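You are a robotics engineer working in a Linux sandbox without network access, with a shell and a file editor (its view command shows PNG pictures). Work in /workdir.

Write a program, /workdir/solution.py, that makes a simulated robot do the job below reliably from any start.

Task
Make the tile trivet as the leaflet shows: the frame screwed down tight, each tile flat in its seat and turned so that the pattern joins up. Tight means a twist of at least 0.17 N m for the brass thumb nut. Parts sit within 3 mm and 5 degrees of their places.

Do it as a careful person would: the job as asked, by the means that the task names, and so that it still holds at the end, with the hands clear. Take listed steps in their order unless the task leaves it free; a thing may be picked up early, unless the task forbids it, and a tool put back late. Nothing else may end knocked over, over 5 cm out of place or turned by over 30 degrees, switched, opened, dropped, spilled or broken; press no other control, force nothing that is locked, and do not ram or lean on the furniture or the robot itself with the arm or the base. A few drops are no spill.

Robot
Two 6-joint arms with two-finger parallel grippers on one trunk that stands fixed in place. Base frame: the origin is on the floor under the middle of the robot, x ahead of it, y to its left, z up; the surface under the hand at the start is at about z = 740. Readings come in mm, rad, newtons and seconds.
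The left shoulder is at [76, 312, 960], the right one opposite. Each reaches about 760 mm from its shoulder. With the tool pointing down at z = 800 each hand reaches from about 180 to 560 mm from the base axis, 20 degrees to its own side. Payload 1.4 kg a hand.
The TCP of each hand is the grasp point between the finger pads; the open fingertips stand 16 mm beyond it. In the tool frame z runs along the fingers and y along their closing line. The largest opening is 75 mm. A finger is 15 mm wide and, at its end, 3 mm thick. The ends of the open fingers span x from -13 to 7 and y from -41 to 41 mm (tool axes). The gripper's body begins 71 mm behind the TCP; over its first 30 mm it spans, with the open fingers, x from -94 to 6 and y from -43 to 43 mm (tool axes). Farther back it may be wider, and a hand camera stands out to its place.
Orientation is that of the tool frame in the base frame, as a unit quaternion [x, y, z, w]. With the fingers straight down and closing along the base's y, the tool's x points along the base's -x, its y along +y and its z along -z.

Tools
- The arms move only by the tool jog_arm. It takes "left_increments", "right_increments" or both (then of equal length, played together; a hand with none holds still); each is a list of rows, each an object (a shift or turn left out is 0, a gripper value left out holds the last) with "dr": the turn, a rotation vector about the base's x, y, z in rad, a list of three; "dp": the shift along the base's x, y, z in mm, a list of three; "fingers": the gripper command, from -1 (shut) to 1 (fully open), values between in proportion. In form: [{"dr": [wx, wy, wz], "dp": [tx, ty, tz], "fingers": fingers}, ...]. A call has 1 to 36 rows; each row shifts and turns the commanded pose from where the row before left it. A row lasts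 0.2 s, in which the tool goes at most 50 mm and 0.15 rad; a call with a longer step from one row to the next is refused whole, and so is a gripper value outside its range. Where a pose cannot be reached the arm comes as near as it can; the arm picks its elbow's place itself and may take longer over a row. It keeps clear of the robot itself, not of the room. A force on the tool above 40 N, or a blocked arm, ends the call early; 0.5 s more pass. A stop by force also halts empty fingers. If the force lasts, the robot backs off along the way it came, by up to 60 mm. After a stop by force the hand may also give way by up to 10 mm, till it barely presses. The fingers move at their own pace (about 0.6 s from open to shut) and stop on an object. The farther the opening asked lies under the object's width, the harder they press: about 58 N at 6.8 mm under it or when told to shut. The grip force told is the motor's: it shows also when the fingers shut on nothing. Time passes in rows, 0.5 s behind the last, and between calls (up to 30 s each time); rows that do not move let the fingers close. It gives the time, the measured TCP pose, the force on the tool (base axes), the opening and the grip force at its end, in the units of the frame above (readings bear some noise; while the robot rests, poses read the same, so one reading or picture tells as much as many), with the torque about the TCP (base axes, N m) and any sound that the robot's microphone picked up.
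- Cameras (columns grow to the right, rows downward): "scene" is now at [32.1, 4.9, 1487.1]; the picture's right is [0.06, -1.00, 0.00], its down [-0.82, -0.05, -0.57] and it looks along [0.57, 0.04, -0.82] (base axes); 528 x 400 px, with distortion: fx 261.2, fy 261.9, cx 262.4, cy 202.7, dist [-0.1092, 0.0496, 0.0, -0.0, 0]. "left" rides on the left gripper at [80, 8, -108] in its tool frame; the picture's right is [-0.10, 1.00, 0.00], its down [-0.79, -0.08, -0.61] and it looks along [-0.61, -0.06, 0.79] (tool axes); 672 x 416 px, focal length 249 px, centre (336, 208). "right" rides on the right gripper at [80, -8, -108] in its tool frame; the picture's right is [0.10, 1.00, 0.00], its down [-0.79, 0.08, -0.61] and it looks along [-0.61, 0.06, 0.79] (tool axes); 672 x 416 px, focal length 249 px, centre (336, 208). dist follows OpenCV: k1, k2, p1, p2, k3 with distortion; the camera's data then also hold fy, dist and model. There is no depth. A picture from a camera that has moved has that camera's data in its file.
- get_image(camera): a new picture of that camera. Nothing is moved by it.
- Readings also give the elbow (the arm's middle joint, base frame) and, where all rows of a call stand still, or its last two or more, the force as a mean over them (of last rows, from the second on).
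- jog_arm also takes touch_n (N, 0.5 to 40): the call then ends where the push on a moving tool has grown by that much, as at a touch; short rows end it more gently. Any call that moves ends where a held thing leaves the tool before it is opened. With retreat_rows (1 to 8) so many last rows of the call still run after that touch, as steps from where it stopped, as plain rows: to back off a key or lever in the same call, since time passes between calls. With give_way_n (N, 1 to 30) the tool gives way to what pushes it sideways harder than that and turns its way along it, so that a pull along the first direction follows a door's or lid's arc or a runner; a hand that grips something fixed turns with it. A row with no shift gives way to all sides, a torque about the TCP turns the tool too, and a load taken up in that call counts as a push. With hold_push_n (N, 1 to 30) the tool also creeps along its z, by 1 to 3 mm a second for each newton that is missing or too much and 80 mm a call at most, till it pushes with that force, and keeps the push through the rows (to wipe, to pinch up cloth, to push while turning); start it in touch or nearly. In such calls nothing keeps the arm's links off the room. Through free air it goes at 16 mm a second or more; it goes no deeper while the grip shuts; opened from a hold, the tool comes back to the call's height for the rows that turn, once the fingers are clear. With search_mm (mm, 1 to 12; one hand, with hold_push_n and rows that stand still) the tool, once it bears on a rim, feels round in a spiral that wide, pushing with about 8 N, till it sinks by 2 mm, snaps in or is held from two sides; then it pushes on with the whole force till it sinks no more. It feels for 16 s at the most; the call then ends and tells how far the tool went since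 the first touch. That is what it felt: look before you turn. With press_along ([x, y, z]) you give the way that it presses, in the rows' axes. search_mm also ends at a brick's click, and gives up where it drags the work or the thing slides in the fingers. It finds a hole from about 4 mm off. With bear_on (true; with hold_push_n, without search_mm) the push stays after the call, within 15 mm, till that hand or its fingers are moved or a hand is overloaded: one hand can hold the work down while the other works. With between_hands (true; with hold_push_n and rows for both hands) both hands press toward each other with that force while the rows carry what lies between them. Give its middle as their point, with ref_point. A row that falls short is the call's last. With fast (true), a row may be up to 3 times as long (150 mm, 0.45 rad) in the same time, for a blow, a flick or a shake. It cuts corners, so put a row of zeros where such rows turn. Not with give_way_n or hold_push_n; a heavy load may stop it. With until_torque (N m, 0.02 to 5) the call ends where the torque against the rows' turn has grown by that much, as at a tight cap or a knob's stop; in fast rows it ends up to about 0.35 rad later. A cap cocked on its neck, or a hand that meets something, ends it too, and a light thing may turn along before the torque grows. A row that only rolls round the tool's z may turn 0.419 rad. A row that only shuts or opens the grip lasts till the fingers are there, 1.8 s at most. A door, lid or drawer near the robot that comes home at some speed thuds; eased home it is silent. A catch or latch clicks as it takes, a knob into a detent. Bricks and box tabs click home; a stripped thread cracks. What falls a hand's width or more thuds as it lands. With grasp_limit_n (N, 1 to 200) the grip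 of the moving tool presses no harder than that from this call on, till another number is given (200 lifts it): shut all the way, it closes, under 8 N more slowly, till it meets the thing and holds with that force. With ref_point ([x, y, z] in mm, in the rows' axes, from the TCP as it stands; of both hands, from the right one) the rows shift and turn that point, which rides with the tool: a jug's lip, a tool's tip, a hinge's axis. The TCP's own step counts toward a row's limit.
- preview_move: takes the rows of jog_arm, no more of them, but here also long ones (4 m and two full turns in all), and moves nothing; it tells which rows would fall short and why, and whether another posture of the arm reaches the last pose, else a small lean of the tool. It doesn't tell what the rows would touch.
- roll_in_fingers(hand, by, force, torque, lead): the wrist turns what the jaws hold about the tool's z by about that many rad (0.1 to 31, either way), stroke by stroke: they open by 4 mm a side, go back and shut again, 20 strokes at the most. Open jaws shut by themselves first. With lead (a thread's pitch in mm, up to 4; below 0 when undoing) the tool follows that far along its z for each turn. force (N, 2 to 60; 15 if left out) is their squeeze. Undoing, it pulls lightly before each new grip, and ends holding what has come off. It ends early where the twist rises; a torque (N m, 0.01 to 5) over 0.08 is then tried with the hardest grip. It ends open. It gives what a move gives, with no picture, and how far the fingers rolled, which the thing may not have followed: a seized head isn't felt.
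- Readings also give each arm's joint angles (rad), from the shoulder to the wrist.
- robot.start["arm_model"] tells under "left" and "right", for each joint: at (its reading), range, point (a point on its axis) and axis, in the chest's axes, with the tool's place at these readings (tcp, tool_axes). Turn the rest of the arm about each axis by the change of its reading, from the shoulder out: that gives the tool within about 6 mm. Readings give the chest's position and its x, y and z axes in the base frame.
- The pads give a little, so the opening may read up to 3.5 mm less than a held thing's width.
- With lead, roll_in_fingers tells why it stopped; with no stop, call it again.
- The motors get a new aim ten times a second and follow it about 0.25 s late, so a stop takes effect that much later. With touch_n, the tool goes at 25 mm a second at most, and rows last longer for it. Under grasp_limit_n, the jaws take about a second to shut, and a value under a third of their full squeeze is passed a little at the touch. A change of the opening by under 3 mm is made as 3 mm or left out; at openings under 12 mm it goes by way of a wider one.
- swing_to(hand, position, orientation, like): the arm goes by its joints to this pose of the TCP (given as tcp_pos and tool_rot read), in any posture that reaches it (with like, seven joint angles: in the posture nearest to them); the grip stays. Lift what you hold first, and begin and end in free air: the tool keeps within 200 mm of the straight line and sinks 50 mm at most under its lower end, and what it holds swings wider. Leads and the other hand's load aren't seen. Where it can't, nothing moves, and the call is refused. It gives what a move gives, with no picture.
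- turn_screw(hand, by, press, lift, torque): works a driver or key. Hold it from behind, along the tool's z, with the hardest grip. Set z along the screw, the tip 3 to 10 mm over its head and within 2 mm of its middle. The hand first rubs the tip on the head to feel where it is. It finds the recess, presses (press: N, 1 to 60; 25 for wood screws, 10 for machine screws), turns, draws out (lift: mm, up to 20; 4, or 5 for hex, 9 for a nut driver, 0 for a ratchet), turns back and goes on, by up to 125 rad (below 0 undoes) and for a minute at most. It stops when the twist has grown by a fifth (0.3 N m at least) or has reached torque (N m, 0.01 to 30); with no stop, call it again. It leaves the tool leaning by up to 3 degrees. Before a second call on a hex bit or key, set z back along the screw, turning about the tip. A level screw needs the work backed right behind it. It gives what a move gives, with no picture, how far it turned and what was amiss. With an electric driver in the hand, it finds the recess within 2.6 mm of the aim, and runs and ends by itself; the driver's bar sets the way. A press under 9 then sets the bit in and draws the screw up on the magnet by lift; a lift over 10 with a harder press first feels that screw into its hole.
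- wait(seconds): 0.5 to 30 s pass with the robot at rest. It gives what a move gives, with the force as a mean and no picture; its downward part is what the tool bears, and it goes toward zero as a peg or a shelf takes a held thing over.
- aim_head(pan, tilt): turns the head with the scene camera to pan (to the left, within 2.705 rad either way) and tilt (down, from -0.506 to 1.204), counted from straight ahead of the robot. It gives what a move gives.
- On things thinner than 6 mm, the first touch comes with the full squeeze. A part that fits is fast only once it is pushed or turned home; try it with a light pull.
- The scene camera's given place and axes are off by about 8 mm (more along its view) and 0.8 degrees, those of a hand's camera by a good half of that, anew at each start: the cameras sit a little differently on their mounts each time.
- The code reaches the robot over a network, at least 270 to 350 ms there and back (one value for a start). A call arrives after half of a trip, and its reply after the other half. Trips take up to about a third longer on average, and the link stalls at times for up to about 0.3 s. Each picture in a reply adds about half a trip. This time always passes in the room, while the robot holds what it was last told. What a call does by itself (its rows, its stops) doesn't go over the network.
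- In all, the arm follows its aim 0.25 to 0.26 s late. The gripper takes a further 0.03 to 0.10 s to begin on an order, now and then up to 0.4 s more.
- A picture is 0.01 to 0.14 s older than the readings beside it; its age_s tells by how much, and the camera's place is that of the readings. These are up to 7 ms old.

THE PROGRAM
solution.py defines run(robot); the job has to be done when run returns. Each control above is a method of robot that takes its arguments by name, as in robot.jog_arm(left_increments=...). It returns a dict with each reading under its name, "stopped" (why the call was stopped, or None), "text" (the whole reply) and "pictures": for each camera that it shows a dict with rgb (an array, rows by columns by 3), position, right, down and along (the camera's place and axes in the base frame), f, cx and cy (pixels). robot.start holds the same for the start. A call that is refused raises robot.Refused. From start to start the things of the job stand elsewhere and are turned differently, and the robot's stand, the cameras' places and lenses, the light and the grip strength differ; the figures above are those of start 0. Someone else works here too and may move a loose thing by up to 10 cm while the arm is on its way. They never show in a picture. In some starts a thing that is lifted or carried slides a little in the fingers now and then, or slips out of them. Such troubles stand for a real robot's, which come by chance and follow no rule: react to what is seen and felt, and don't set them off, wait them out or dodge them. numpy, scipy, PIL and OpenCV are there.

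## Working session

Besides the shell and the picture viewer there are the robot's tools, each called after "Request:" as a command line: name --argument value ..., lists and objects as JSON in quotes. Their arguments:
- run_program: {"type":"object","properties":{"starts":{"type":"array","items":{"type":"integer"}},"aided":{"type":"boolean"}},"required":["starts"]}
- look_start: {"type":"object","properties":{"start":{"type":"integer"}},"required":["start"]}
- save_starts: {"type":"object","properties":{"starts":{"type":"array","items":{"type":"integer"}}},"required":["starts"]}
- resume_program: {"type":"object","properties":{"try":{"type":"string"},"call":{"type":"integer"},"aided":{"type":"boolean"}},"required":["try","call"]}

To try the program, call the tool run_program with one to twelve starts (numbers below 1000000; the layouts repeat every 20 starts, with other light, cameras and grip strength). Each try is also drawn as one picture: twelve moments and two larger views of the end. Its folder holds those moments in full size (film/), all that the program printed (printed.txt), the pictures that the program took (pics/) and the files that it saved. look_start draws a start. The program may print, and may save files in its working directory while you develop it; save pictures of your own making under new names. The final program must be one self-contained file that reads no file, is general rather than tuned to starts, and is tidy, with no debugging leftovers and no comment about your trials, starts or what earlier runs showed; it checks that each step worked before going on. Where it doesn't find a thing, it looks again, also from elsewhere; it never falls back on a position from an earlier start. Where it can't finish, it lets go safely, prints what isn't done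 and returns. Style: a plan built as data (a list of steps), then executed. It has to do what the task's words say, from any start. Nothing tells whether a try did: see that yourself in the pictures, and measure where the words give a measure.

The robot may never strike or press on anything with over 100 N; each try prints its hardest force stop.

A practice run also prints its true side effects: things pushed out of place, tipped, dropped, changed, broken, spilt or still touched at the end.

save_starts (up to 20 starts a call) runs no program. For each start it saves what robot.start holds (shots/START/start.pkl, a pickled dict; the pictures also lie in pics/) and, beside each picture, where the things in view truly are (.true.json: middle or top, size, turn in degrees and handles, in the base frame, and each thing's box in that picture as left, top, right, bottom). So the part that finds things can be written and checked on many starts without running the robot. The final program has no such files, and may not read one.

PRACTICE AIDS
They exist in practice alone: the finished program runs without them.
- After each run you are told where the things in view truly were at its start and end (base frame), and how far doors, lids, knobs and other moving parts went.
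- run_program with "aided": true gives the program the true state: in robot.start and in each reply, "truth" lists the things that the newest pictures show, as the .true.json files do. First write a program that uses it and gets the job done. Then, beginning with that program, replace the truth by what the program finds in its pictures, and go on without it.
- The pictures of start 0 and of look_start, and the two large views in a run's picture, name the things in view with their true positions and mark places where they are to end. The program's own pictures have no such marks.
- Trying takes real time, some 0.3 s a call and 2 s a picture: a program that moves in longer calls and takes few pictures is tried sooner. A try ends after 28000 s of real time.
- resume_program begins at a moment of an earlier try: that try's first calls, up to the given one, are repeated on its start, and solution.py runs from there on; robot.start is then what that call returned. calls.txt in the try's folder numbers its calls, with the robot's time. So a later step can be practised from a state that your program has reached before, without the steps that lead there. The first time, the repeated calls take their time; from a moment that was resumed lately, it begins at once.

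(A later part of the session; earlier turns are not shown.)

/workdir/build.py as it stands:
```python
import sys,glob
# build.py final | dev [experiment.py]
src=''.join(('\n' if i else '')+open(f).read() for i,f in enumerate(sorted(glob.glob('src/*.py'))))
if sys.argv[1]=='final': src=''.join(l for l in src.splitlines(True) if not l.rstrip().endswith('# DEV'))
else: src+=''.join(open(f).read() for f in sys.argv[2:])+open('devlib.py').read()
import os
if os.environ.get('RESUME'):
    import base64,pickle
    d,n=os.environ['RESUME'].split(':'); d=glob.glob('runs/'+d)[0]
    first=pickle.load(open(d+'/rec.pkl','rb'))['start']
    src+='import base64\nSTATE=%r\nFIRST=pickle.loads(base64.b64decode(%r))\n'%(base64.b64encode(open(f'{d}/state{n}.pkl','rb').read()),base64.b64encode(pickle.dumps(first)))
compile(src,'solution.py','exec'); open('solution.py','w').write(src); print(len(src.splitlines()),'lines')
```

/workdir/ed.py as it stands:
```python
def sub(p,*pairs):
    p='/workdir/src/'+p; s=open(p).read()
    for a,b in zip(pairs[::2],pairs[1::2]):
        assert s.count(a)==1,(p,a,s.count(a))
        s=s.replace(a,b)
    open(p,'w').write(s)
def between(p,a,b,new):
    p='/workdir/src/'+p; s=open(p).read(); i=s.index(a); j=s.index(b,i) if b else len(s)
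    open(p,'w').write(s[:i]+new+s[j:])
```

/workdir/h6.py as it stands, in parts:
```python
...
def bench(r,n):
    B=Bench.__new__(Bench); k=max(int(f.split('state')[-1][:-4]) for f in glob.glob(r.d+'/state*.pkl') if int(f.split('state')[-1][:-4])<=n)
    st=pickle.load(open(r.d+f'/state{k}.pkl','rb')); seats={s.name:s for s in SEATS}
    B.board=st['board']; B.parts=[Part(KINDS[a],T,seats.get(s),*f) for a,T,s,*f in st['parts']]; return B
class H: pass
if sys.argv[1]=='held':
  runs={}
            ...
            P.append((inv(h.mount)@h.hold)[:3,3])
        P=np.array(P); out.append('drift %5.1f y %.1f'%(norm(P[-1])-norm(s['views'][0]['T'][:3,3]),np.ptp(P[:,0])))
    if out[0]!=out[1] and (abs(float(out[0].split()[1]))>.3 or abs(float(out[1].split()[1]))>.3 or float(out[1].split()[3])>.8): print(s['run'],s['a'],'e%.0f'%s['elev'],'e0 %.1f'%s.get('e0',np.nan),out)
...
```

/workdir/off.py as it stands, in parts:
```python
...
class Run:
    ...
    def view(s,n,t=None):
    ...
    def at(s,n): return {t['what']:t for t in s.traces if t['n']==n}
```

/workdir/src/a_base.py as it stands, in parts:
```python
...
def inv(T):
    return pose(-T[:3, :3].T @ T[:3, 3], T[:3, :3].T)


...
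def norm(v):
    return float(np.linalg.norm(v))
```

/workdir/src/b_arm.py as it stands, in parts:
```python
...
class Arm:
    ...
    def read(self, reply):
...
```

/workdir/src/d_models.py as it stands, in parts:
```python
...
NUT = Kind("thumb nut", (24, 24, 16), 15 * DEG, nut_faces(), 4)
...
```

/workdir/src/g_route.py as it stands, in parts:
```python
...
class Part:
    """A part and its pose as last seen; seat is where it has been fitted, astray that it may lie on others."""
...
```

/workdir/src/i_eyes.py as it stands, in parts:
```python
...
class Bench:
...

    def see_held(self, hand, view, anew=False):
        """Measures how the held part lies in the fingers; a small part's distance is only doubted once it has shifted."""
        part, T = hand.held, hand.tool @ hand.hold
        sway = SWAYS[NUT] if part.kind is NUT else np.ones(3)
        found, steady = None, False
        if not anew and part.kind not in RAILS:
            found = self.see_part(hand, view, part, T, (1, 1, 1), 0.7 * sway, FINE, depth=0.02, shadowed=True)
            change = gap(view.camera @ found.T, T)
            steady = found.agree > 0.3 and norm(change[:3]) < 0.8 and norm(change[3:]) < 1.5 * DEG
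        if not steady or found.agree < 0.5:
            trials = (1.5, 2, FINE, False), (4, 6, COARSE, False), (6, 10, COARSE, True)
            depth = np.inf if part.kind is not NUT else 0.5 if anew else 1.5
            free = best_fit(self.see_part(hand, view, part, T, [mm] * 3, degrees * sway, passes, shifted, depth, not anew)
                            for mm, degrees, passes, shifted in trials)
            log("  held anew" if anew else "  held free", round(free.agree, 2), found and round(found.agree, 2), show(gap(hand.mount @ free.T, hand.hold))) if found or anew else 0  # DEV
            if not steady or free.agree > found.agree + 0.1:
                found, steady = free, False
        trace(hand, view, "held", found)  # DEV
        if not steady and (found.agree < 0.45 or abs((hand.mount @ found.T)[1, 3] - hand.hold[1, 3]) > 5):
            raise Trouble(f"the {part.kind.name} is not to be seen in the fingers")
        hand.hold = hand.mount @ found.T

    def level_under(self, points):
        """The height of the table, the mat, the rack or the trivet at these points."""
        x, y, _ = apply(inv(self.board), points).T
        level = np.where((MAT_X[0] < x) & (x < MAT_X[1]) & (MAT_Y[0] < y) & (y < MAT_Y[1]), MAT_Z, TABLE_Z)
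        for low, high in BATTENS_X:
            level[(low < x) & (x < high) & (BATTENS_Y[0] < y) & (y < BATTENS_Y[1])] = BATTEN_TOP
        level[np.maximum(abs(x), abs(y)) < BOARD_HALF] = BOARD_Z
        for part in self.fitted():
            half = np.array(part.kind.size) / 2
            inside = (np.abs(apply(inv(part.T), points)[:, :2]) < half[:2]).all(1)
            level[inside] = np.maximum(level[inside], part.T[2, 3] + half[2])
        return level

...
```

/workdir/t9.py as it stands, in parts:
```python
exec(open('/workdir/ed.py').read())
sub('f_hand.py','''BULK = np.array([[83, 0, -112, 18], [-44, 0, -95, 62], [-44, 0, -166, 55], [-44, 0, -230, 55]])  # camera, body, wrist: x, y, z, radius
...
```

```bash
cd /workdir; export OMP_NUM_THREADS=1 OPENBLAS_NUM_THREADS=1; cat hdr.py; cat > h8.py <<'EOF'
# depth sigma variants for the held nut
exec(open('h6.py').read().split("if sys.argv[1]")[0])
import inspect, re, textwrap
srcs=open('src/i_eyes.py').read(); body=textwrap.dedent(srcs[srcs.index('    def see_held'):srcs.index('    def level_under')])
runs={}
for s in sorted(seqs,key=lambda s:s['elev']):
    if len(s['views'])<3 or not s['run'].startswith('034'): continue
    r=runs.setdefault(s['run'],Run(s['run'])); B=bench(r,s['a']); out=[]
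    for sig in ('1.5','0.7'):
        exec(body.replace('else 1.5','else '+sig)); h=H(); h.board=None; h.held=Part(NUT,None); h.mount=s['views'][0]['mount']; h.hold=h.mount@s['views'][0]['T']; P=[]
        for d in s['views'][1:]:
            v=r.view(d['n']); h.tool=v.camera@inv(h.mount); at=r.at(d['n']); h.board=v.camera@at['board']['T'] if 'board' in at else None
            try: see_held(B,h,v)
            except Trouble: P.append(np.full(3,np.nan)); continue
            P.append((inv(h.mount)@h.hold)[:3,3])
        P=np.array(P); out.append('drift %5.1f y %.1f'%(norm(P[-1])-norm(s['views'][0]['T'][:3,3]),np.ptp(P[:,0])))
        if abs(float(out[0].split()[1]))<.3: break
    if len(out)>1: print(s['run'],s['a'],'e%.0f'%s['elev'],out,flush=True)
EOF
timeout 560 python3 h8.py; cat mock11.out | tail -5
```

```text
import glob as _g
for _f in sorted(_g.glob('/workdir/src/*.py')): exec(compile(open(_f).read(),_f,'exec'))
import pickle,json,sys
np.set_printoptions(precision=2,suppress=True,linewidth=170)
exec(compile(open('/workdir/devlib.py').read(),'/workdir/devlib.py','exec'))
034_start85 933 e8 ['drift  -6.6 y 1.4', 'drift  -0.5 y 1.5']
034_start83 544 e23 ['drift   1.9 y 2.7', 'drift   0.8 y 2.8']
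```

```bash
cd /workdir; cat > /tmp/e.py <<'EOF'
exec(open('/workdir/ed.py').read())
sub('i_eyes.py', "depth = np.inf if part.kind is not NUT else 0.5 if anew else 1.5", "depth = np.inf if part.kind is not NUT else 0.5 if anew else 0.8")
EOF
python3 /tmp/e.py; sleep 100; tail -3 mock11.out; python3 build.py dev; export OMP_NUM_THREADS=1 OPENBLAS_NUM_THREADS=1; timeout 450 python3 mock.py 18 0.08 2>&1 | tail -8
```

```text
The trivet is made.
calls 971 time 2108.9000000002025 cpu 107
11 seated 17 tight 4
2534 lines
Could not put on the near right nut: the thumb nut is not to be seen in the fingers.
Could not lay the right tile: the edge tile is not to be seen in the fingers.
The trivet is made.
calls 968 time 2078.500000000216 cpu 126
18 seated 17 tight 4
```

Request:
run_program --starts '[100,101,103,104,106,107,108,110,112,115,117,118]'

```text
start 100: the program ran to its end; ended at 2968 s after 1486 calls; force stops 0; side effects: none; picture: runs/035_start100/film.png
truly, at the start (base frame, mm): light frame rail middle [533.0, -143.0, 760.0], turned 0.0 degrees; light frame rail middle [533.0, -255.0, 760.0], turned 0.0 degrees; dark frame rail middle [533.0, -199.0, 760.0], turned 0.0 degrees; dark frame rail middle [533.0, -311.0, 760.0], turned 0.0 degrees; middle tile middle [466.0, 195.0, 754.0], turned 91.0 degrees; edge tile middle [364.0, 341.0, 746.0], turned -4.0 degrees; edge tile middle [505.0, 303.0, 754.0], turned -95.0 degrees; edge tile middle [530.0, 208.0, 754.0], turned -178.0 degrees; edge tile middle [631.0, 179.0, 754.0], turned -75.0 degrees; corner tile middle [528.0, 480.0, 752.0], turned -139.0 degrees; corner tile middle [490.0, 392.0, 754.0], turned -80.0 degrees; corner tile middle [691.0, 287.0, 754.0], turned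 180.0 degrees; corner tile middle [574.0, 368.0, 754.0], turned -9.0 degrees; brass thumb nut middle [441.0, -407.0, 756.0], turned -55.0 degrees; brass thumb nut middle [512.0, -416.0, 756.0], turned 59.0 degrees; brass thumb nut middle [590.0, -398.0, 756.0], turned 38.0 degrees
truly, at the end (base frame, mm): light frame rail middle [442.0, 26.0, 763.0], turned 90.0 degrees; light frame rail middle [625.0, 24.0, 763.0], turned 90.0 degrees; dark frame rail middle [533.0, -66.0, 763.0], turned -1.0 degrees; dark frame rail middle [533.0, 117.0, 763.0], turned 0.0 degrees; middle tile middle [533.0, 25.0, 764.0], turned 90.0 degrees; edge tile middle [479.0, 25.0, 764.0], turned 90.0 degrees; edge tile middle [586.0, 25.0, 764.0], turned -90.0 degrees; edge tile middle [534.0, 79.0, 764.0], turned -1.0 degrees; edge tile middle [533.0, -28.0, 764.0], turned 180.0 degrees; corner tile middle [480.0, 80.0, 764.0], turned 89.0 degrees; corner tile middle [586.0, -29.0, 764.0], turned -91.0 degrees; corner tile middle [479.0, -28.0, 764.0], turned 179.0 degrees; corner tile middle [588.0, 79.0, 764.0], turned -1.0 degrees; brass thumb nut middle [625.0, 115.0, 777.0], turned -4.0 degrees; brass thumb nut middle [624.0, -67.0, 777.0], turned 66.0 degrees; brass thumb nut middle [443.0, 117.0, 777.0], turned 86.0 degrees
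Could not put on the right rail: the right rail does not sit in its seat.
Could not lay the far left tile: the left arm was stopped in row 6 (left hand): the held thing left the tool; the commanded pose is now the measured one.
The trivet is made.
calls 1486 time 2967.7 cpu 128

start 101: the program ran to its end; ended at 2826 s after 1373 calls; force stops 0; side effects: none; picture: runs/035_start101/film.png
truly, at the start (base frame, mm): light frame rail middle [533.0, -243.0, 760.0], turned 0.0 degrees; light frame rail middle [533.0, -355.0, 760.0], turned 0.0 degrees; dark frame rail middle [533.0, -299.0, 760.0], turned 0.0 degrees; dark frame rail middle [533.0, -411.0, 760.0], turned 0.0 degrees; middle tile middle [448.0, 108.0, 754.0], turned -86.0 degrees; edge tile middle [410.0, 270.0, 753.0], turned 130.0 degrees; edge tile middle [454.0, 375.0, 753.0], turned 87.0 degrees; edge tile middle [530.0, 108.0, 754.0], turned -178.0 degrees; edge tile middle [688.0, -36.0, 754.0], turned -99.0 degrees; corner tile middle [424.0, 194.0, 754.0], turned -97.0 degrees; corner tile middle [528.0, 258.0, 754.0], turned 178.0 degrees; corner tile middle [651.0, 220.0, 754.0], turned -139.0 degrees; corner tile middle [589.0, 375.0, 753.0], turned 57.0 degrees; brass thumb nut middle [509.0, -515.0, 756.0], turned -99.0 degrees; brass thumb nut middle [279.0, -510.0, 748.0], turned 109.0 degrees; brass thumb nut middle [670.0, -429.0, 756.0], turned -122.0 degrees
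truly, at the end (base frame, mm): light frame rail middle [442.0, -73.0, 763.0], turned 90.0 degrees; light frame rail middle [625.0, -74.0, 763.0], turned 90.0 degrees; dark frame rail middle [533.0, 18.0, 763.0], turned 0.0 degrees; dark frame rail middle [533.0, -165.0, 763.0], turned 0.0 degrees; middle tile middle [534.0, -74.0, 764.0], turned -90.0 degrees; edge tile middle [534.0, -127.0, 764.0], turned 180.0 degrees; edge tile middle [534.0, -20.0, 764.0], turned 0.0 degrees; edge tile middle [480.0, -74.0, 764.0], turned 90.0 degrees; edge tile middle [586.0, -74.0, 764.0], turned -90.0 degrees; corner tile middle [586.0, -128.0, 764.0], turned -90.0 degrees; corner tile middle [479.0, -19.0, 764.0], turned 90.0 degrees; corner tile middle [479.0, -127.0, 764.0], turned 180.0 degrees; corner tile middle [587.0, -22.0, 764.0], turned 0.0 degrees; brass thumb nut middle [624.0, -166.0, 777.0], turned -93.0 degrees; brass thumb nut middle [443.0, 17.0, 777.0], turned -156.0 degrees; brass thumb nut middle [625.0, 16.0, 777.0], turned -116.0 degrees
Could not put on the right rail: the right rail does not sit in its seat.
The trivet is made.
calls 1373 time 2825.5 cpu 122

start 103: the program ran to its end; ended at 3026 s after 1285 calls; force stops 0; side effects: none; picture: runs/035_start103/film.png
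truly, at the start (base frame, mm): light frame rail middle [533.0, -243.0, 760.0], turned 0.0 degrees; light frame rail middle [533.0, -355.0, 760.0], turned 0.0 degrees; dark frame rail middle [533.0, -299.0, 760.0], turned 0.0 degrees; dark frame rail middle [533.0, -411.0, 760.0], turned 0.0 degrees; middle tile middle [467.0, 99.0, 754.0], turned -53.0 degrees; edge tile middle [458.0, 203.0, 754.0], turned 71.0 degrees; edge tile middle [532.0, 329.0, 754.0], turned 86.0 degrees; edge tile middle [569.0, 116.0, 754.0], turned -142.0 degrees; edge tile middle [673.0, 197.0, 754.0], turned 84.0 degrees; corner tile middle [431.0, 365.0, 754.0], turned -169.0 degrees; corner tile middle [355.0, 260.0, 746.0], turned 83.0 degrees; corner tile middle [683.0, 118.0, 754.0], turned -123.0 degrees; corner tile middle [701.0, 271.0, 754.0], turned -24.0 degrees; brass thumb nut middle [495.0, -566.0, 748.0], turned -101.0 degrees; brass thumb nut middle [402.0, -499.0, 749.0], turned -13.0 degrees; brass thumb nut middle [701.0, -434.0, 756.0], turned -43.0 degrees
truly, at the end (base frame, mm): light frame rail middle [625.0, -76.0, 763.0], turned 90.0 degrees; light frame rail middle [442.0, -73.0, 763.0], turned 90.0 degrees; dark frame rail middle [534.0, 17.0, 763.0], turned -1.0 degrees; dark frame rail middle [533.0, -166.0, 764.0], turned -1.0 degrees; middle tile middle [468.0, 99.0, 754.0], turned -53.0 degrees; edge tile middle [459.0, 203.0, 754.0], turned 71.0 degrees; edge tile middle [533.0, 329.0, 754.0], turned 86.0 degrees; edge tile middle [570.0, 116.0, 754.0], turned -142.0 degrees; edge tile middle [344.0, 124.0, 746.0], turned 46.0 degrees; corner tile middle [432.0, 365.0, 754.0], turned -169.0 degrees; corner tile middle [355.0, 260.0, 746.0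], turned 83.0 degrees; corner tile middle [696.0, 108.0, 754.0], turned -73.0 degrees; corner tile middle [702.0, 271.0, 754.0], turned -24.0 degrees; brass thumb nut middle [625.0, 15.0, 777.0], turned -83.0 degrees; brass thumb nut middle [742.0, 126.0, 755.0], turned -64.0 degrees; brass thumb nut middle [443.0, 17.0, 777.0], turned 2.0 degrees
Could not put on the right rail: the right arm was stopped in row 6 (right hand): the held thing left the tool; the commanded pose is now the measured one.
Could not put on the far left nut: the far left nut is not in its seat.
Could not put on the far left nut: the thumb nut does not go in.
Could not put on the near right nut: no thumb nut is to be seen.
Could not put on the near right nut: the thumb nut is not where it was.
Could not put on the near right nut: the thumb nut is not where it was.
Could not put on the near right nut: no thumb nut is to be seen.
Could not put on the near right nut: no thumb nut is to be seen.
Could not put on the near right nut: no thumb nut is to be seen.
Could not put on the near right nut: no thumb nut is to be seen.
Could not put on the near right nut: the thumb nut is not where it was.
Not done: put on the near right nut; tighten the near right nut; lay the middle tile; lay the far tile; lay the left tile; lay the right tile; lay the near tile; lay the far left tile; lay the far right tile; lay the near left tile; lay the near right tile; check that the tiles lie flat.
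calls 1285 time 3025.9 cpu 413

start 104: the program ran to its end; ended at 3156 s after 1549 calls; force stops 0; side effects: none; picture: runs/035_start104/film.png
truly, at the start (base frame, mm): light frame rail middle [533.0, -243.0, 760.0], turned 0.0 degrees; light frame rail middle [533.0, -355.0, 760.0], turned 0.0 degrees; dark frame rail middle [533.0, -299.0, 760.0], turned 0.0 degrees; dark frame rail middle [533.0, -411.0, 760.0], turned 0.0 degrees; middle tile middle [448.0, 108.0, 754.0], turned -86.0 degrees; edge tile middle [392.0, 350.0, 751.0], turned 160.0 degrees; edge tile middle [272.0, 204.0, 746.0], turned -93.0 degrees; edge tile middle [572.0, 87.0, 754.0], turned -1.0 degrees; edge tile middle [612.0, 194.0, 754.0], turned -88.0 degrees; corner tile middle [424.0, 213.0, 754.0], turned 170.0 degrees; corner tile middle [530.0, 280.0, 754.0], turned -87.0 degrees; corner tile middle [642.0, 104.0, 754.0], turned -107.0 degrees; corner tile middle [594.0, 380.0, 752.0], turned -71.0 degrees; brass thumb nut middle [328.0, -480.0, 748.0], turned 130.0 degrees; brass thumb nut middle [451.0, -493.0, 756.0], turned -113.0 degrees; brass thumb nut middle [668.0, -410.0, 756.0], turned -30.0 degrees
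truly, at the end (base frame, mm): light frame rail middle [624.0, -74.0, 763.0], turned 89.0 degrees; light frame rail middle [441.0, -72.0, 763.0], turned 89.0 degrees; dark frame rail middle [533.0, 18.0, 763.0], turned -1.0 degrees; dark frame rail middle [531.0, -165.0, 763.0], turned -1.0 degrees; middle tile middle [532.0, -73.0, 764.0], turned -91.0 degrees; edge tile middle [533.0, -19.0, 764.0], turned 0.0 degrees; edge tile middle [586.0, -74.0, 764.0], turned -91.0 degrees; edge tile middle [478.0, -72.0, 764.0], turned 89.0 degrees; edge tile middle [532.0, -127.0, 764.0], turned 179.0 degrees; corner tile middle [586.0, -128.0, 764.0], turned -89.0 degrees; corner tile middle [587.0, -19.0, 764.0], turned -1.0 degrees; corner tile middle [477.0, -126.0, 764.0], turned 180.0 degrees; corner tile middle [479.0, -20.0, 764.0], turned 89.0 degrees; brass thumb nut middle [442.0, 18.0, 777.0], turned 178.0 degrees; brass thumb nut middle [623.0, -165.0, 777.0], turned -111.0 degrees; brass thumb nut middle [441.0, -164.0, 777.0], turned -25.0 degrees
Could not put on the right rail: the right rail does not sit in its seat.
Could not lay the far right tile: the corner tile does not go in.
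The trivet is made.
calls 1549 time 3156.0 cpu 165

start 106: the program ran to its end; ended at 2731 s after 1341 calls; force stops 0; side effects: none; picture: runs/035_start106/film.png
truly, at the start (base frame, mm): light frame rail middle [533.0, -143.0, 760.0], turned 0.0 degrees; light frame rail middle [533.0, -255.0, 760.0], turned 0.0 degrees; dark frame rail middle [533.0, -199.0, 760.0], turned 0.0 degrees; dark frame rail middle [533.0, -311.0, 760.0], turned 0.0 degrees; middle tile middle [448.0, 208.0, 754.0], turned -86.0 degrees; edge tile middle [523.0, 447.0, 754.0], turned -171.0 degrees; edge tile middle [269.0, 336.0, 746.0], turned -59.0 degrees; edge tile middle [554.0, 182.0, 754.0], turned 70.0 degrees; edge tile middle [688.0, 72.0, 754.0], turned -23.0 degrees; corner tile middle [355.0, 291.0, 746.0], turned 132.0 degrees; corner tile middle [530.0, 380.0, 754.0], turned -87.0 degrees; corner tile middle [637.0, 208.0, 754.0], turned -37.0 degrees; corner tile middle [540.0, 290.0, 754.0], turned 113.0 degrees; brass thumb nut middle [305.0, -403.0, 748.0], turned -16.0 degrees; brass thumb nut middle [510.0, -451.0, 748.0], turned -167.0 degrees; brass thumb nut middle [673.0, -312.0, 756.0], turned -9.0 degrees
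truly, at the end (base frame, mm): light frame rail middle [442.0, 26.0, 763.0], turned 90.0 degrees; light frame rail middle [625.0, 25.0, 763.0], turned 90.0 degrees; dark frame rail middle [532.0, -65.0, 763.0], turned 0.0 degrees; dark frame rail middle [533.0, 116.0, 763.0], turned 0.0 degrees; middle tile middle [533.0, 25.0, 764.0], turned -90.0 degrees; edge tile middle [587.0, 24.0, 764.0], turned -90.0 degrees; edge tile middle [533.0, -28.0, 764.0], turned 179.0 degrees; edge tile middle [533.0, 79.0, 764.0], turned 0.0 degrees; edge tile middle [479.0, 25.0, 764.0], turned 90.0 degrees; corner tile middle [479.0, -28.0, 764.0], turned 179.0 degrees; corner tile middle [587.0, -28.0, 764.0], turned -90.0 degrees; corner tile middle [589.0, 77.0, 764.0], turned 0.0 degrees; corner tile middle [480.0, 79.0, 764.0], turned 90.0 degrees; brass thumb nut middle [443.0, 117.0, 777.0], turned 79.0 degrees; brass thumb nut middle [625.0, 115.0, 777.0], turned -117.0 degrees; brass thumb nut middle [624.0, -67.0, 777.0], turned -22.0 degrees
The trivet is made.
calls 1341 time 2730.9 cpu 119

start 107: the program ran to its end; ended at 10348 s after 6226 calls; force stops 0; side effects: none; picture: runs/035_start107/film.png
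truly, at the start (base frame, mm): light frame rail middle [533.0, -243.0, 760.0], turned 0.0 degrees; light frame rail middle [533.0, -355.0, 760.0], turned 0.0 degrees; dark frame rail middle [533.0, -299.0, 760.0], turned 0.0 degrees; dark frame rail middle [533.0, -411.0, 760.0], turned 0.0 degrees; middle tile middle [439.0, 128.0, 754.0], turned -114.0 degrees; edge tile middle [320.0, 252.0, 746.0], turned 97.0 degrees; edge tile middle [527.0, 220.0, 754.0], turned -179.0 degrees; edge tile middle [582.0, 111.0, 754.0], turned 56.0 degrees; edge tile middle [695.0, 178.0, 754.0], turned -35.0 degrees; corner tile middle [469.0, 364.0, 754.0], turned -82.0 degrees; corner tile middle [444.0, 221.0, 754.0], turned -79.0 degrees; corner tile middle [702.0, 36.0, 754.0], turned -71.0 degrees; corner tile middle [708.0, 278.0, 754.0], turned -121.0 degrees; brass thumb nut middle [349.0, -340.0, 748.0], turned 8.0 degrees; brass thumb nut middle [289.0, -382.0, 748.0], turned 109.0 degrees; brass thumb nut middle [595.0, -461.0, 756.0], turned -37.0 degrees
truly, at the end (base frame, mm): light frame rail middle [624.0, -70.0, 763.0], turned 90.0 degrees; light frame rail middle [442.0, -72.0, 763.0], turned 90.0 degrees; dark frame rail middle [532.0, 20.0, 763.0], turned 0.0 degrees; dark frame rail middle [534.0, -162.0, 763.0], turned 1.0 degrees; middle tile middle [438.0, 132.0, 754.0], turned -114.0 degrees; edge tile middle [320.0, 252.0, 746.0], turned 97.0 degrees; edge tile middle [526.0, 224.0, 754.0], turned -179.0 degrees; edge tile middle [581.0, 115.0, 754.0], turned 57.0 degrees; edge tile middle [694.0, 182.0, 754.0], turned -35.0 degrees; corner tile middle [468.0, 368.0, 754.0], turned -82.0 degrees; corner tile middle [443.0, 225.0, 754.0],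 turned -79.0 degrees; corner tile middle [307.0, 128.0, 746.0], turned 179.0 degrees; corner tile middle [707.0, 282.0, 754.0], turned -120.0 degrees; brass thumb nut middle [349.0, -340.0, 748.0], turned 8.0 degrees; brass thumb nut middle [289.0, -382.0, 748.0], turned 109.0 degrees; brass thumb nut middle [596.0, 17.0, 777.0], turned -18.0 degrees
Could not put on the right rail: the right rail does not sit in its seat.
Could not tighten the far left nut: the far left nut does not come tight.
Could not tighten the far left nut: the far left nut does not come tight.
Could not tighten the far left nut: the far left nut does not come tight.
Could not tighten the far left nut: the far left nut does not come tight.
Could not tighten the far left nut: the far left nut does not come tight.
Could not tighten the far left nut: the far left nut does not come tight.
Could not tighten the far left nut: the far left nut does not come tight.
Could not tighten the far left nut: the far left nut does not come tight.
Not done: tighten the far left nut; put on the far right nut; tighten the far right nut; put on the near left nut; tighten the near left nut; put on the near right nut; tighten the near right nut; lay the middle tile; lay the far tile; lay the left tile; lay the right tile; lay the near tile; lay the far left tile; lay the far right tile; lay the near left tile; lay the near right tile; check that the tiles lie flat.
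calls 6226 time 10347.4 cpu 337

start 108: the program ran to its end; ended at 2630 s after 1325 calls; force stops 0; side effects: none; picture: runs/035_start108/film.png
truly, at the start (base frame, mm): light frame rail middle [533.0, -143.0, 760.0], turned 0.0 degrees; light frame rail middle [533.0, -255.0, 760.0], turned 0.0 degrees; dark frame rail middle [533.0, -199.0, 760.0], turned 0.0 degrees; dark frame rail middle [533.0, -311.0, 760.0], turned 0.0 degrees; middle tile middle [448.0, 208.0, 754.0], turned -86.0 degrees; edge tile middle [472.0, 314.0, 754.0], turned -49.0 degrees; edge tile middle [282.0, 310.0, 746.0], turned -165.0 degrees; edge tile middle [536.0, 231.0, 754.0], turned -136.0 degrees; edge tile middle [688.0, 301.0, 754.0], turned 63.0 degrees; corner tile middle [526.0, 425.0, 754.0], turned 103.0 degrees; corner tile middle [412.0, 474.0, 753.0], turned -164.0 degrees; corner tile middle [687.0, 216.0, 754.0], turned 156.0 degrees; corner tile middle [658.0, 387.0, 754.0], turned -11.0 degrees; brass thumb nut middle [256.0, -399.0, 748.0], turned 97.0 degrees; brass thumb nut middle [271.0, -296.0, 748.0], turned -160.0 degrees; brass thumb nut middle [544.0, -351.0, 756.0], turned -15.0 degrees
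truly, at the end (base frame, mm): light frame rail middle [442.0, 27.0, 763.0], turned 90.0 degrees; light frame rail middle [625.0, 25.0, 763.0], turned 90.0 degrees; dark frame rail middle [533.0, -65.0, 763.0], turned 0.0 degrees; dark frame rail middle [534.0, 117.0, 763.0], turned 0.0 degrees; middle tile middle [533.0, 26.0, 764.0], turned -90.0 degrees; edge tile middle [533.0, -28.0, 764.0], turned 180.0 degrees; edge tile middle [479.0, 26.0, 764.0], turned 90.0 degrees; edge tile middle [587.0, 25.0, 764.0], turned -91.0 degrees; edge tile middle [534.0, 79.0, 764.0], turned 0.0 degrees; corner tile middle [587.0, 78.0, 764.0], turned 0.0 degrees; corner tile middle [587.0, -28.0, 764.0], turned -90.0 degrees; corner tile middle [480.0, 80.0, 764.0], turned 90.0 degrees; corner tile middle [479.0, -28.0, 764.0], turned 180.0 degrees; brass thumb nut middle [443.0, 117.0, 777.0], turned -141.0 degrees; brass thumb nut middle [625.0, 116.0, 777.0], turned -139.0 degrees; brass thumb nut middle [624.0, -66.0, 777.0], turned -22.0 degrees
The trivet is made.
calls 1325 time 2630.3 cpu 110

start 110: the program ran to its end; ended at 2664 s after 1340 calls; force stops 0; side effects: none; picture: runs/035_start110/film.png
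truly, at the start (base frame, mm): light frame rail middle [533.0, -193.0, 760.0], turned 0.0 degrees; light frame rail middle [533.0, -305.0, 760.0], turned 0.0 degrees; dark frame rail middle [533.0, -249.0, 760.0], turned 0.0 degrees; dark frame rail middle [533.0, -361.0, 760.0], turned 0.0 degrees; middle tile middle [448.0, 158.0, 754.0], turned -86.0 degrees; edge tile middle [503.0, 407.0, 754.0], turned 83.0 degrees; edge tile middle [536.0, 206.0, 754.0], turned 154.0 degrees; edge tile middle [513.0, 127.0, 754.0], turned 87.0 degrees; edge tile middle [666.0, 253.0, 754.0], turned 128.0 degrees; corner tile middle [343.0, 332.0, 746.0], turned -81.0 degrees; corner tile middle [452.0, 295.0, 754.0], turned 78.0 degrees; corner tile middle [664.0, 174.0, 754.0], turned 79.0 degrees; corner tile middle [656.0, 377.0, 754.0], turned -142.0 degrees; brass thumb nut middle [392.0, -507.0, 748.0], turned -30.0 degrees; brass thumb nut middle [294.0, -285.0, 748.0], turned 170.0 degrees; brass thumb nut middle [606.0, -483.0, 748.0], turned -180.0 degrees
truly, at the end (base frame, mm): light frame rail middle [441.0, -23.0, 763.0], turned 90.0 degrees; light frame rail middle [625.0, -25.0, 763.0], turned 90.0 degrees; dark frame rail middle [532.0, -115.0, 763.0], turned -1.0 degrees; dark frame rail middle [533.0, 67.0, 763.0], turned 0.0 degrees; middle tile middle [533.0, -24.0, 764.0], turned -90.0 degrees; edge tile middle [586.0, -24.0, 764.0], turned -90.0 degrees; edge tile middle [532.0, -77.0, 764.0], turned 180.0 degrees; edge tile middle [533.0, 28.0, 764.0], turned 0.0 degrees; edge tile middle [478.0, -23.0, 764.0], turned 90.0 degrees; corner tile middle [586.0, -78.0, 764.0], turned -90.0 degrees; corner tile middle [587.0, 29.0, 764.0], turned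 0.0 degrees; corner tile middle [479.0, 29.0, 764.0], turned 90.0 degrees; corner tile middle [478.0, -77.0, 764.0], turned 179.0 degrees; brass thumb nut middle [623.0, -116.0, 777.0], turned -24.0 degrees; brass thumb nut middle [625.0, 66.0, 777.0], turned 178.0 degrees; brass thumb nut middle [441.0, -115.0, 777.0], turned -144.0 degrees
The trivet is made.
calls 1340 time 2663.8 cpu 117

start 112: the program ran to its end; ended at 2998 s after 1554 calls; force stops 0; side effects: none; picture: runs/035_start112/film.png
truly, at the start (base frame, mm): light frame rail middle [533.0, -93.0, 760.0], turned 0.0 degrees; light frame rail middle [533.0, -205.0, 760.0], turned 0.0 degrees; dark frame rail middle [533.0, -149.0, 760.0], turned 0.0 degrees; dark frame rail middle [533.0, -261.0, 760.0], turned 0.0 degrees; middle tile middle [432.0, 228.0, 754.0], turned 118.0 degrees; edge tile middle [448.0, 430.0, 754.0], turned 3.0 degrees; edge tile middle [488.0, 530.0, 752.0], turned -149.0 degrees; edge tile middle [574.0, 263.0, 754.0], turned 149.0 degrees; edge tile middle [689.0, 235.0, 754.0], turned 6.0 degrees; corner tile middle [289.0, 404.0, 746.0], turned -180.0 degrees; corner tile middle [477.0, 359.0, 754.0], turned -88.0 degrees; corner tile middle [690.0, 337.0, 754.0], turned 128.0 degrees; corner tile middle [702.0, 462.0, 754.0], turned 126.0 degrees; brass thumb nut middle [401.0, -333.0, 748.0], turned 32.0 degrees; brass thumb nut middle [399.0, -260.0, 748.0], turned 133.0 degrees; brass thumb nut middle [679.0, -238.0, 756.0], turned 117.0 degrees
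truly, at the end (base frame, mm): light frame rail middle [624.0, 75.0, 763.0], turned -90.0 degrees; light frame rail middle [440.0, 76.0, 763.0], turned 90.0 degrees; dark frame rail middle [531.0, 168.0, 763.0], turned 0.0 degrees; dark frame rail middle [531.0, -15.0, 763.0], turned 0.0 degrees; middle tile middle [532.0, 76.0, 764.0], turned 90.0 degrees; edge tile middle [587.0, 76.0, 764.0], turned -90.0 degrees; edge tile middle [532.0, 130.0, 764.0], turned 0.0 degrees; edge tile middle [531.0, 22.0, 764.0], turned 180.0 degrees; edge tile middle [477.0, 77.0, 764.0], turned 90.0 degrees; corner tile middle [585.0, 22.0, 764.0], turned -90.0 degrees; corner tile middle [586.0, 130.0, 764.0], turned 0.0 degrees; corner tile middle [478.0, 130.0, 764.0], turned 90.0 degrees; corner tile middle [477.0, 22.0, 764.0], turned 180.0 degrees; brass thumb nut middle [622.0, -15.0, 777.0], turned 24.0 degrees; brass thumb nut middle [623.0, 167.0, 777.0], turned 109.0 degrees; brass thumb nut middle [440.0, -15.0, 777.0], turned 129.0 degrees
The trivet is made.
calls 1554 time 2997.4 cpu 145

start 115: the program ran to its end; ended at 2718 s after 1354 calls; force stops 0; side effects: none; picture: runs/035_start115/film.png
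truly, at the start (base frame, mm): light frame rail middle [533.0, -93.0, 760.0], turned 0.0 degrees; light frame rail middle [533.0, -205.0, 760.0], turned 0.0 degrees; dark frame rail middle [533.0, -149.0, 760.0], turned 0.0 degrees; dark frame rail middle [533.0, -261.0, 760.0], turned 0.0 degrees; middle tile middle [455.0, 230.0, 754.0], turned -148.0 degrees; edge tile middle [248.0, 415.0, 746.0], turned -160.0 degrees; edge tile middle [348.0, 399.0, 746.0], turned 100.0 degrees; edge tile middle [530.0, 258.0, 754.0], turned -178.0 degrees; edge tile middle [702.0, 267.0, 754.0], turned -85.0 degrees; corner tile middle [525.0, 514.0, 754.0], turned -159.0 degrees; corner tile middle [505.0, 332.0, 754.0], turned 74.0 degrees; corner tile middle [681.0, 383.0, 754.0], turned 74.0 degrees; brass thumb nut middle [334.0, -281.0, 748.0], turned -167.0 degrees; brass thumb nut middle [382.0, -429.0, 748.0], turned 27.0 degrees; brass thumb nut middle [687.0, -208.0, 756.0], turned -151.0 degrees; brass thumb nut middle [705.0, -305.0, 756.0], turned 60.0 degrees
truly, at the end (base frame, mm): light frame rail middle [624.0, 75.0, 763.0], turned -90.0 degrees; light frame rail middle [440.0, 76.0, 763.0], turned 90.0 degrees; dark frame rail middle [532.0, 167.0, 763.0], turned 0.0 degrees; dark frame rail middle [531.0, -15.0, 763.0], turned 0.0 degrees; middle tile middle [532.0, 76.0, 764.0], turned 180.0 degrees; edge tile middle [478.0, 77.0, 764.0], turned 90.0 degrees; edge tile middle [532.0, 130.0, 764.0], turned 0.0 degrees; edge tile middle [585.0, 76.0, 764.0], turned -90.0 degrees; edge tile middle [531.0, 23.0, 764.0], turned 180.0 degrees; corner tile middle [586.0, 22.0, 764.0], turned -90.0 degrees; corner tile middle [586.0, 130.0, 764.0],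 turned -1.0 degrees; corner tile middle [478.0, 130.0, 764.0], turned 90.0 degrees; corner tile middle [477.0, 23.0, 764.0], turned 180.0 degrees; brass thumb nut middle [624.0, 166.0, 777.0], turned -163.0 degrees; brass thumb nut middle [442.0, 167.0, 777.0], turned 85.0 degrees; brass thumb nut middle [623.0, -16.0, 777.0], turned -177.0 degrees
Could not put on the left rail: the dark rail does not go in.
The trivet is made.
calls 1354 time 2718.2 cpu 127

start 117: the program ran to its end; ended at 3081 s after 1506 calls; force stops 0; side effects: none; picture: runs/035_start117/film.png
truly, at the start (base frame, mm): light frame rail middle [533.0, -93.0, 760.0], turned 0.0 degrees; light frame rail middle [533.0, -205.0, 760.0], turned 0.0 degrees; dark frame rail middle [533.0, -149.0, 760.0], turned 0.0 degrees; dark frame rail middle [533.0, -261.0, 760.0], turned 0.0 degrees; middle tile middle [430.0, 235.0, 754.0], turned 9.0 degrees; edge tile middle [453.0, 463.0, 754.0], turned 68.0 degrees; edge tile middle [317.0, 332.0, 746.0], turned -118.0 degrees; edge tile middle [515.0, 232.0, 754.0], turned 73.0 degrees; edge tile middle [699.0, 341.0, 754.0], turned 131.0 degrees; corner tile middle [442.0, 317.0, 754.0], turned -57.0 degrees; corner tile middle [530.0, 356.0, 754.0], turned -121.0 degrees; corner tile middle [680.0, 19.0, 754.0], turned 98.0 degrees; corner tile middle [621.0, 460.0, 754.0], turned -122.0 degrees; brass thumb nut middle [267.0, -337.0, 748.0], turned -172.0 degrees; brass thumb nut middle [367.0, -249.0, 748.0], turned -50.0 degrees; brass thumb nut middle [536.0, -380.0, 749.0], turned 180.0 degrees
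truly, at the end (base frame, mm): light frame rail middle [625.0, 74.0, 763.0], turned -90.0 degrees; light frame rail middle [442.0, 75.0, 763.0], turned 90.0 degrees; dark frame rail middle [533.0, -16.0, 763.0], turned 0.0 degrees; dark frame rail middle [533.0, 166.0, 763.0], turned 180.0 degrees; middle tile middle [533.0, 75.0, 764.0], turned 0.0 degrees; edge tile middle [533.0, 21.0, 764.0], turned 180.0 degrees; edge tile middle [587.0, 75.0, 764.0], turned -90.0 degrees; edge tile middle [534.0, 128.0, 764.0], turned 0.0 degrees; edge tile middle [479.0, 75.0, 764.0], turned 90.0 degrees; corner tile middle [588.0, 129.0, 764.0], turned 0.0 degrees; corner tile middle [586.0, 22.0, 764.0], turned -90.0 degrees; corner tile middle [479.0, 129.0, 764.0], turned 90.0 degrees; corner tile middle [479.0, 22.0, 764.0], turned 180.0 degrees; brass thumb nut middle [443.0, 166.0, 777.0], turned -61.0 degrees; brass thumb nut middle [625.0, 166.0, 777.0], turned -38.0 degrees; brass thumb nut middle [443.0, -16.0, 777.0], turned -166.0 degrees
Could not put on the left rail: the right arm was stopped in row 6 (right hand): the held thing left the tool; the commanded pose is now the measured one.
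Could not put on the left rail: the left rail does not sit in its seat.
Could not put on the near right nut: the near right nut is not in its seat.
Could not lay the far left tile: the left arm was stopped in row 6 (left hand): the held thing left the tool; the commanded pose is now the measured one.
The trivet is made.
calls 1506 time 3080.5 cpu 155

start 118: the program ran to its end; ended at 3167 s after 1544 calls; force stops 0; side effects: none; picture: runs/035_start118/film.png
truly, at the start (base frame, mm): light frame rail middle [533.0, -143.0, 760.0], turned 0.0 degrees; light frame rail middle [533.0, -255.0, 760.0], turned 0.0 degrees; dark frame rail middle [533.0, -199.0, 760.0], turned 0.0 degrees; dark frame rail middle [533.0, -311.0, 760.0], turned 0.0 degrees; middle tile middle [448.0, 208.0, 754.0], turned -86.0 degrees; edge tile middle [428.0, 456.0, 754.0], turned 36.0 degrees; edge tile middle [307.0, 328.0, 746.0], turned -160.0 degrees; edge tile middle [601.0, 212.0, 754.0], turned -105.0 degrees; edge tile middle [695.0, 299.0, 754.0], turned -137.0 degrees; corner tile middle [454.0, 357.0, 754.0], turned -116.0 degrees; corner tile middle [516.0, 436.0, 754.0], turned -88.0 degrees; corner tile middle [681.0, 157.0, 754.0], turned -101.0 degrees; corner tile middle [694.0, 433.0, 754.0], turned -66.0 degrees; brass thumb nut middle [355.0, -438.0, 748.0], turned 97.0 degrees; brass thumb nut middle [281.0, -250.0, 748.0], turned -103.0 degrees; brass thumb nut middle [708.0, -326.0, 756.0], turned -62.0 degrees
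truly, at the end (base frame, mm): light frame rail middle [625.0, 24.0, 763.0], turned 90.0 degrees; light frame rail middle [441.0, 26.0, 763.0], turned 90.0 degrees; dark frame rail middle [532.0, -65.0, 763.0], turned -1.0 degrees; dark frame rail middle [533.0, 116.0, 763.0], turned -1.0 degrees; middle tile middle [532.0, 26.0, 764.0], turned -90.0 degrees; edge tile middle [478.0, 26.0, 764.0], turned 90.0 degrees; edge tile middle [533.0, -28.0, 764.0], turned 180.0 degrees; edge tile middle [586.0, 25.0, 764.0], turned -90.0 degrees; edge tile middle [533.0, 79.0, 764.0], turned 0.0 degrees; corner tile middle [479.0, 79.0, 764.0], turned 89.0 degrees; corner tile middle [588.0, 78.0, 764.0], turned -1.0 degrees; corner tile middle [587.0, -29.0, 764.0], turned -91.0 degrees; corner tile middle [480.0, -27.0, 764.0], turned 180.0 degrees; brass thumb nut middle [623.0, -66.0, 777.0], turned 101.0 degrees; brass thumb nut middle [625.0, 116.0, 777.0], turned -101.0 degrees; brass thumb nut middle [441.0, -65.0, 777.0], turned -50.0 degrees
Could not put on the far rail: the right arm was stopped in row 13 (right hand): the held thing left the tool; the commanded pose is now the measured one.
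Could not put on the near rail: no hand can take the light rail.
Could not put on the near rail: the light rail is not where it was.
Could not put on the near rail: no light rail is to be seen.
Could not put on the right rail: no hand can take the dark rail.
Could not lay the middle tile: the middle tile is not in its seat.
Could not lay the far left tile: the left arm was stopped in row 9 (left hand): the held thing left the tool; the commanded pose is now the measured one.
The trivet is made.
calls 1544 time 3167.1 cpu 247
```

```bash
cd /workdir; cp solution.py /tmp/sol035.py; rm -rf src_bak10; cp -r src src_bak10; for d in runs/035_*; do echo $d; grep -h TROUBLE $d/log.txt | cut -c1-150 | head -12; done
```

```text
runs/035_start100
 315   525 TROUBLE put on the right rail : the right rail does not sit in its seat 
1351  2721 TROUBLE lay the far left tile : the left arm was stopped in row 6 (left hand): the held thing left the tool; the commanded pose is now the 
runs/035_start101
 276   497 TROUBLE put on the right rail : the right rail does not sit in its seat 
runs/035_start103
 172   301 TROUBLE put on the right rail : the right arm was stopped in row 6 (right hand): the held thing left the tool; the commanded pose is now th
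 250   438 TROUBLE put on the far left nut : the far left nut is not in its seat 
 438   752 TROUBLE put on the far left nut : the thumb nut does not go in 
1086  2204 TROUBLE put on the near right nut : no thumb nut is to be seen 
1104  2254 TROUBLE put on the near right nut : the thumb nut is not where it was 
1137  2412 TROUBLE put on the near right nut : the thumb nut is not where it was 
1167  2548 TROUBLE put on the near right nut : no thumb nut is to be seen 
1192  2653 TROUBLE put on the near right nut : no thumb nut is to be seen 
1217  2758 TROUBLE put on the near right nut : no thumb nut is to be seen 
1242  2867 TROUBLE put on the near right nut : no thumb nut is to be seen 
1278  3001 TROUBLE put on the near right nut : the thumb nut is not where it was 
runs/035_start104
 263   443 TROUBLE put on the right rail : the right rail does not sit in its seat 
1428  2886 TROUBLE lay the far right tile : the corner tile does not go in 
runs/035_start106
runs/035_start107
 303   535 TROUBLE put on the right rail : the right rail does not sit in its seat 
1190  1963 TROUBLE tighten the far left nut : the far left nut does not come tight 
1930  3196 TROUBLE tighten the far left nut : the far left nut does not come tight 
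2650  4392 TROUBLE tighten the far left nut : the far left nut does not come tight 
3377  5598 TROUBLE tighten the far left nut : the far left nut does not come tight 
4116  6826 TROUBLE tighten the far left nut : the far left nut does not come tight 
4824  8005 TROUBLE tighten the far left nut : the far left nut does not come tight 
5513  9154 TROUBLE tighten the far left nut : the far left nut does not come tight 
6218 10330 TROUBLE tighten the far left nut : the far left nut does not come tight 
runs/035_start108
runs/035_start110
runs/035_start112
runs/035_start115
 162   289 TROUBLE put on the left rail : the dark rail does not go in 
runs/035_start117
 150   293 TROUBLE put on the left rail : the right arm was stopped in row 6 (right hand): the held thing left the tool; the commanded pose is now the
 265   512 TROUBLE put on the left rail : the left rail does not sit in its seat 
 993  2020 TROUBLE put on the near right nut : the near right nut is not in its seat 
1375  2852 TROUBLE lay the far left tile : the left arm was stopped in row 6 (left hand): the held thing left the tool; the commanded pose is now the 
runs/035_start118
  82   177 TROUBLE put on the far rail : the right arm was stopped in row 13 (right hand): the held thing left the tool; the commanded pose is now the
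 153   352 TROUBLE put on the near rail : no hand can take the light rail 
 187   481 TROUBLE put on the near rail : the light rail is not where it was 
 218   594 TROUBLE put on the near rail : no light rail is to be seen 
 328   773 TROUBLE put on the right rail : no hand can take the dark rail 
1190  2588 TROUBLE lay the middle tile : the middle tile is not in its seat 
1394  2900 TROUBLE lay the far left tile : the left arm was stopped in row 9 (left hand): the held thing left the tool; the commanded pose is now the 
```

```bash
cd /workdir; grep -n "CHECKPOINT\|INSERT\|TIGHTEN" runs/035_start107/log.txt | head -30; cat zz.py
```

```text
1:   4     5 CHECKPOINT 4 raise the hands
3:   6     8 CHECKPOINT 6 find the base
12:  21    36 CHECKPOINT 21 calibrate the left hand
21:  37    72 CHECKPOINT 37 calibrate the right hand
61:  75   169 CHECKPOINT 75 fetch what lies behind the base
72:  93   199 INSERT far rail drop 0.0 slant 18.000000000000007
85: 109   223 CHECKPOINT 109 put on the far rail
96: 129   252 INSERT near rail drop 0.0 slant 0.0
107: 144   275 CHECKPOINT 144 put on the near rail
117: 158   297 INSERT left rail drop 0.0 slant 0.0
141: 191   344 CHECKPOINT 191 put on the left rail
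150: 202   363 INSERT right rail drop 0.0 slant 0.0
245: 325   588 CHECKPOINT 325 put on the right rail
254: 336   607 INSERT far left nut drop 0 slant 0.0
390: 473   774 CHECKPOINT 473 put on the far left nut
391: 473   774 TIGHTEN far left nut left 32 -28 lean 48
848:1198  1979 TIGHTEN far left nut left 32 -28 lean 48
1318:1938  3212 TIGHTEN far left nut left 32 -28 lean 48
1801:2658  4408 TIGHTEN far left nut left 32 -28 lean 48
2258:3386  5617 TIGHTEN far left nut left 32 -28 lean 48
2717:4124  6842 TIGHTEN far left nut left 32 -32 lean 48
3166:4832  8021 TIGHTEN far left nut left 32 -32 lean 48
3606:5521  9169 TIGHTEN far left nut left 32 -32 lean 48
4049:6224 10339 CHECKPOINT 6224 let go
4050:6226 10347 CHECKPOINT 6226 take the hands away
# zz.py what half size cols RUN:n,n RUN:n ...  : zooms from several runs in one picture
import os
exec(open('off.py').read())
what=sys.argv[1].split(','); half=float(sys.argv[2]); size=int(sys.argv[3]); cols=int(sys.argv[4]); ims=[]
for a in sys.argv[5:]:
    name,ns=a.split(':'); r=Run(name); ns=ns.split(',')
    for t in r.traces:
        if t['what'] in what and str(t['n']) in ns:
            v=r.view(t['n'],t); c=v.project(t['T'][:3,3]); h=half*249/t['T'][2,3]; k=size/2/h
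            M=np.array([[k,0,size/2-k*c[0]],[0,k,size/2-k*c[1]]]); im=cv2.warpAffine(v.rgb,M,(size,size),flags=cv2.INTER_LANCZOS4)
            im=np.ascontiguousarray((255*(im.clip(0,255)/255)**.75)[...,::-1].astype(np.uint8))
            if os.environ.get('PTS') and t['px'] is not None:
                for p,hh in zip(t['px'].astype(float),t['hits']): cv2.circle(im,tuple(int(x) for x in M@[*p,1]),1,(0,220,0) if hh else (0,0,255),-1)
            cv2.putText(im,f"{name.split('start')[1]}:{t['n']} {t['agree']:.2f}",(3,14),0,.5,(0,0,255),1); ims.append(im)
while len(ims)%cols: ims.append(ims[0]*0)
cv2.imwrite('v/o.png',np.vstack([np.hstack(ims[i:i+cols]) for i in range(0,len(ims),cols)]))
```

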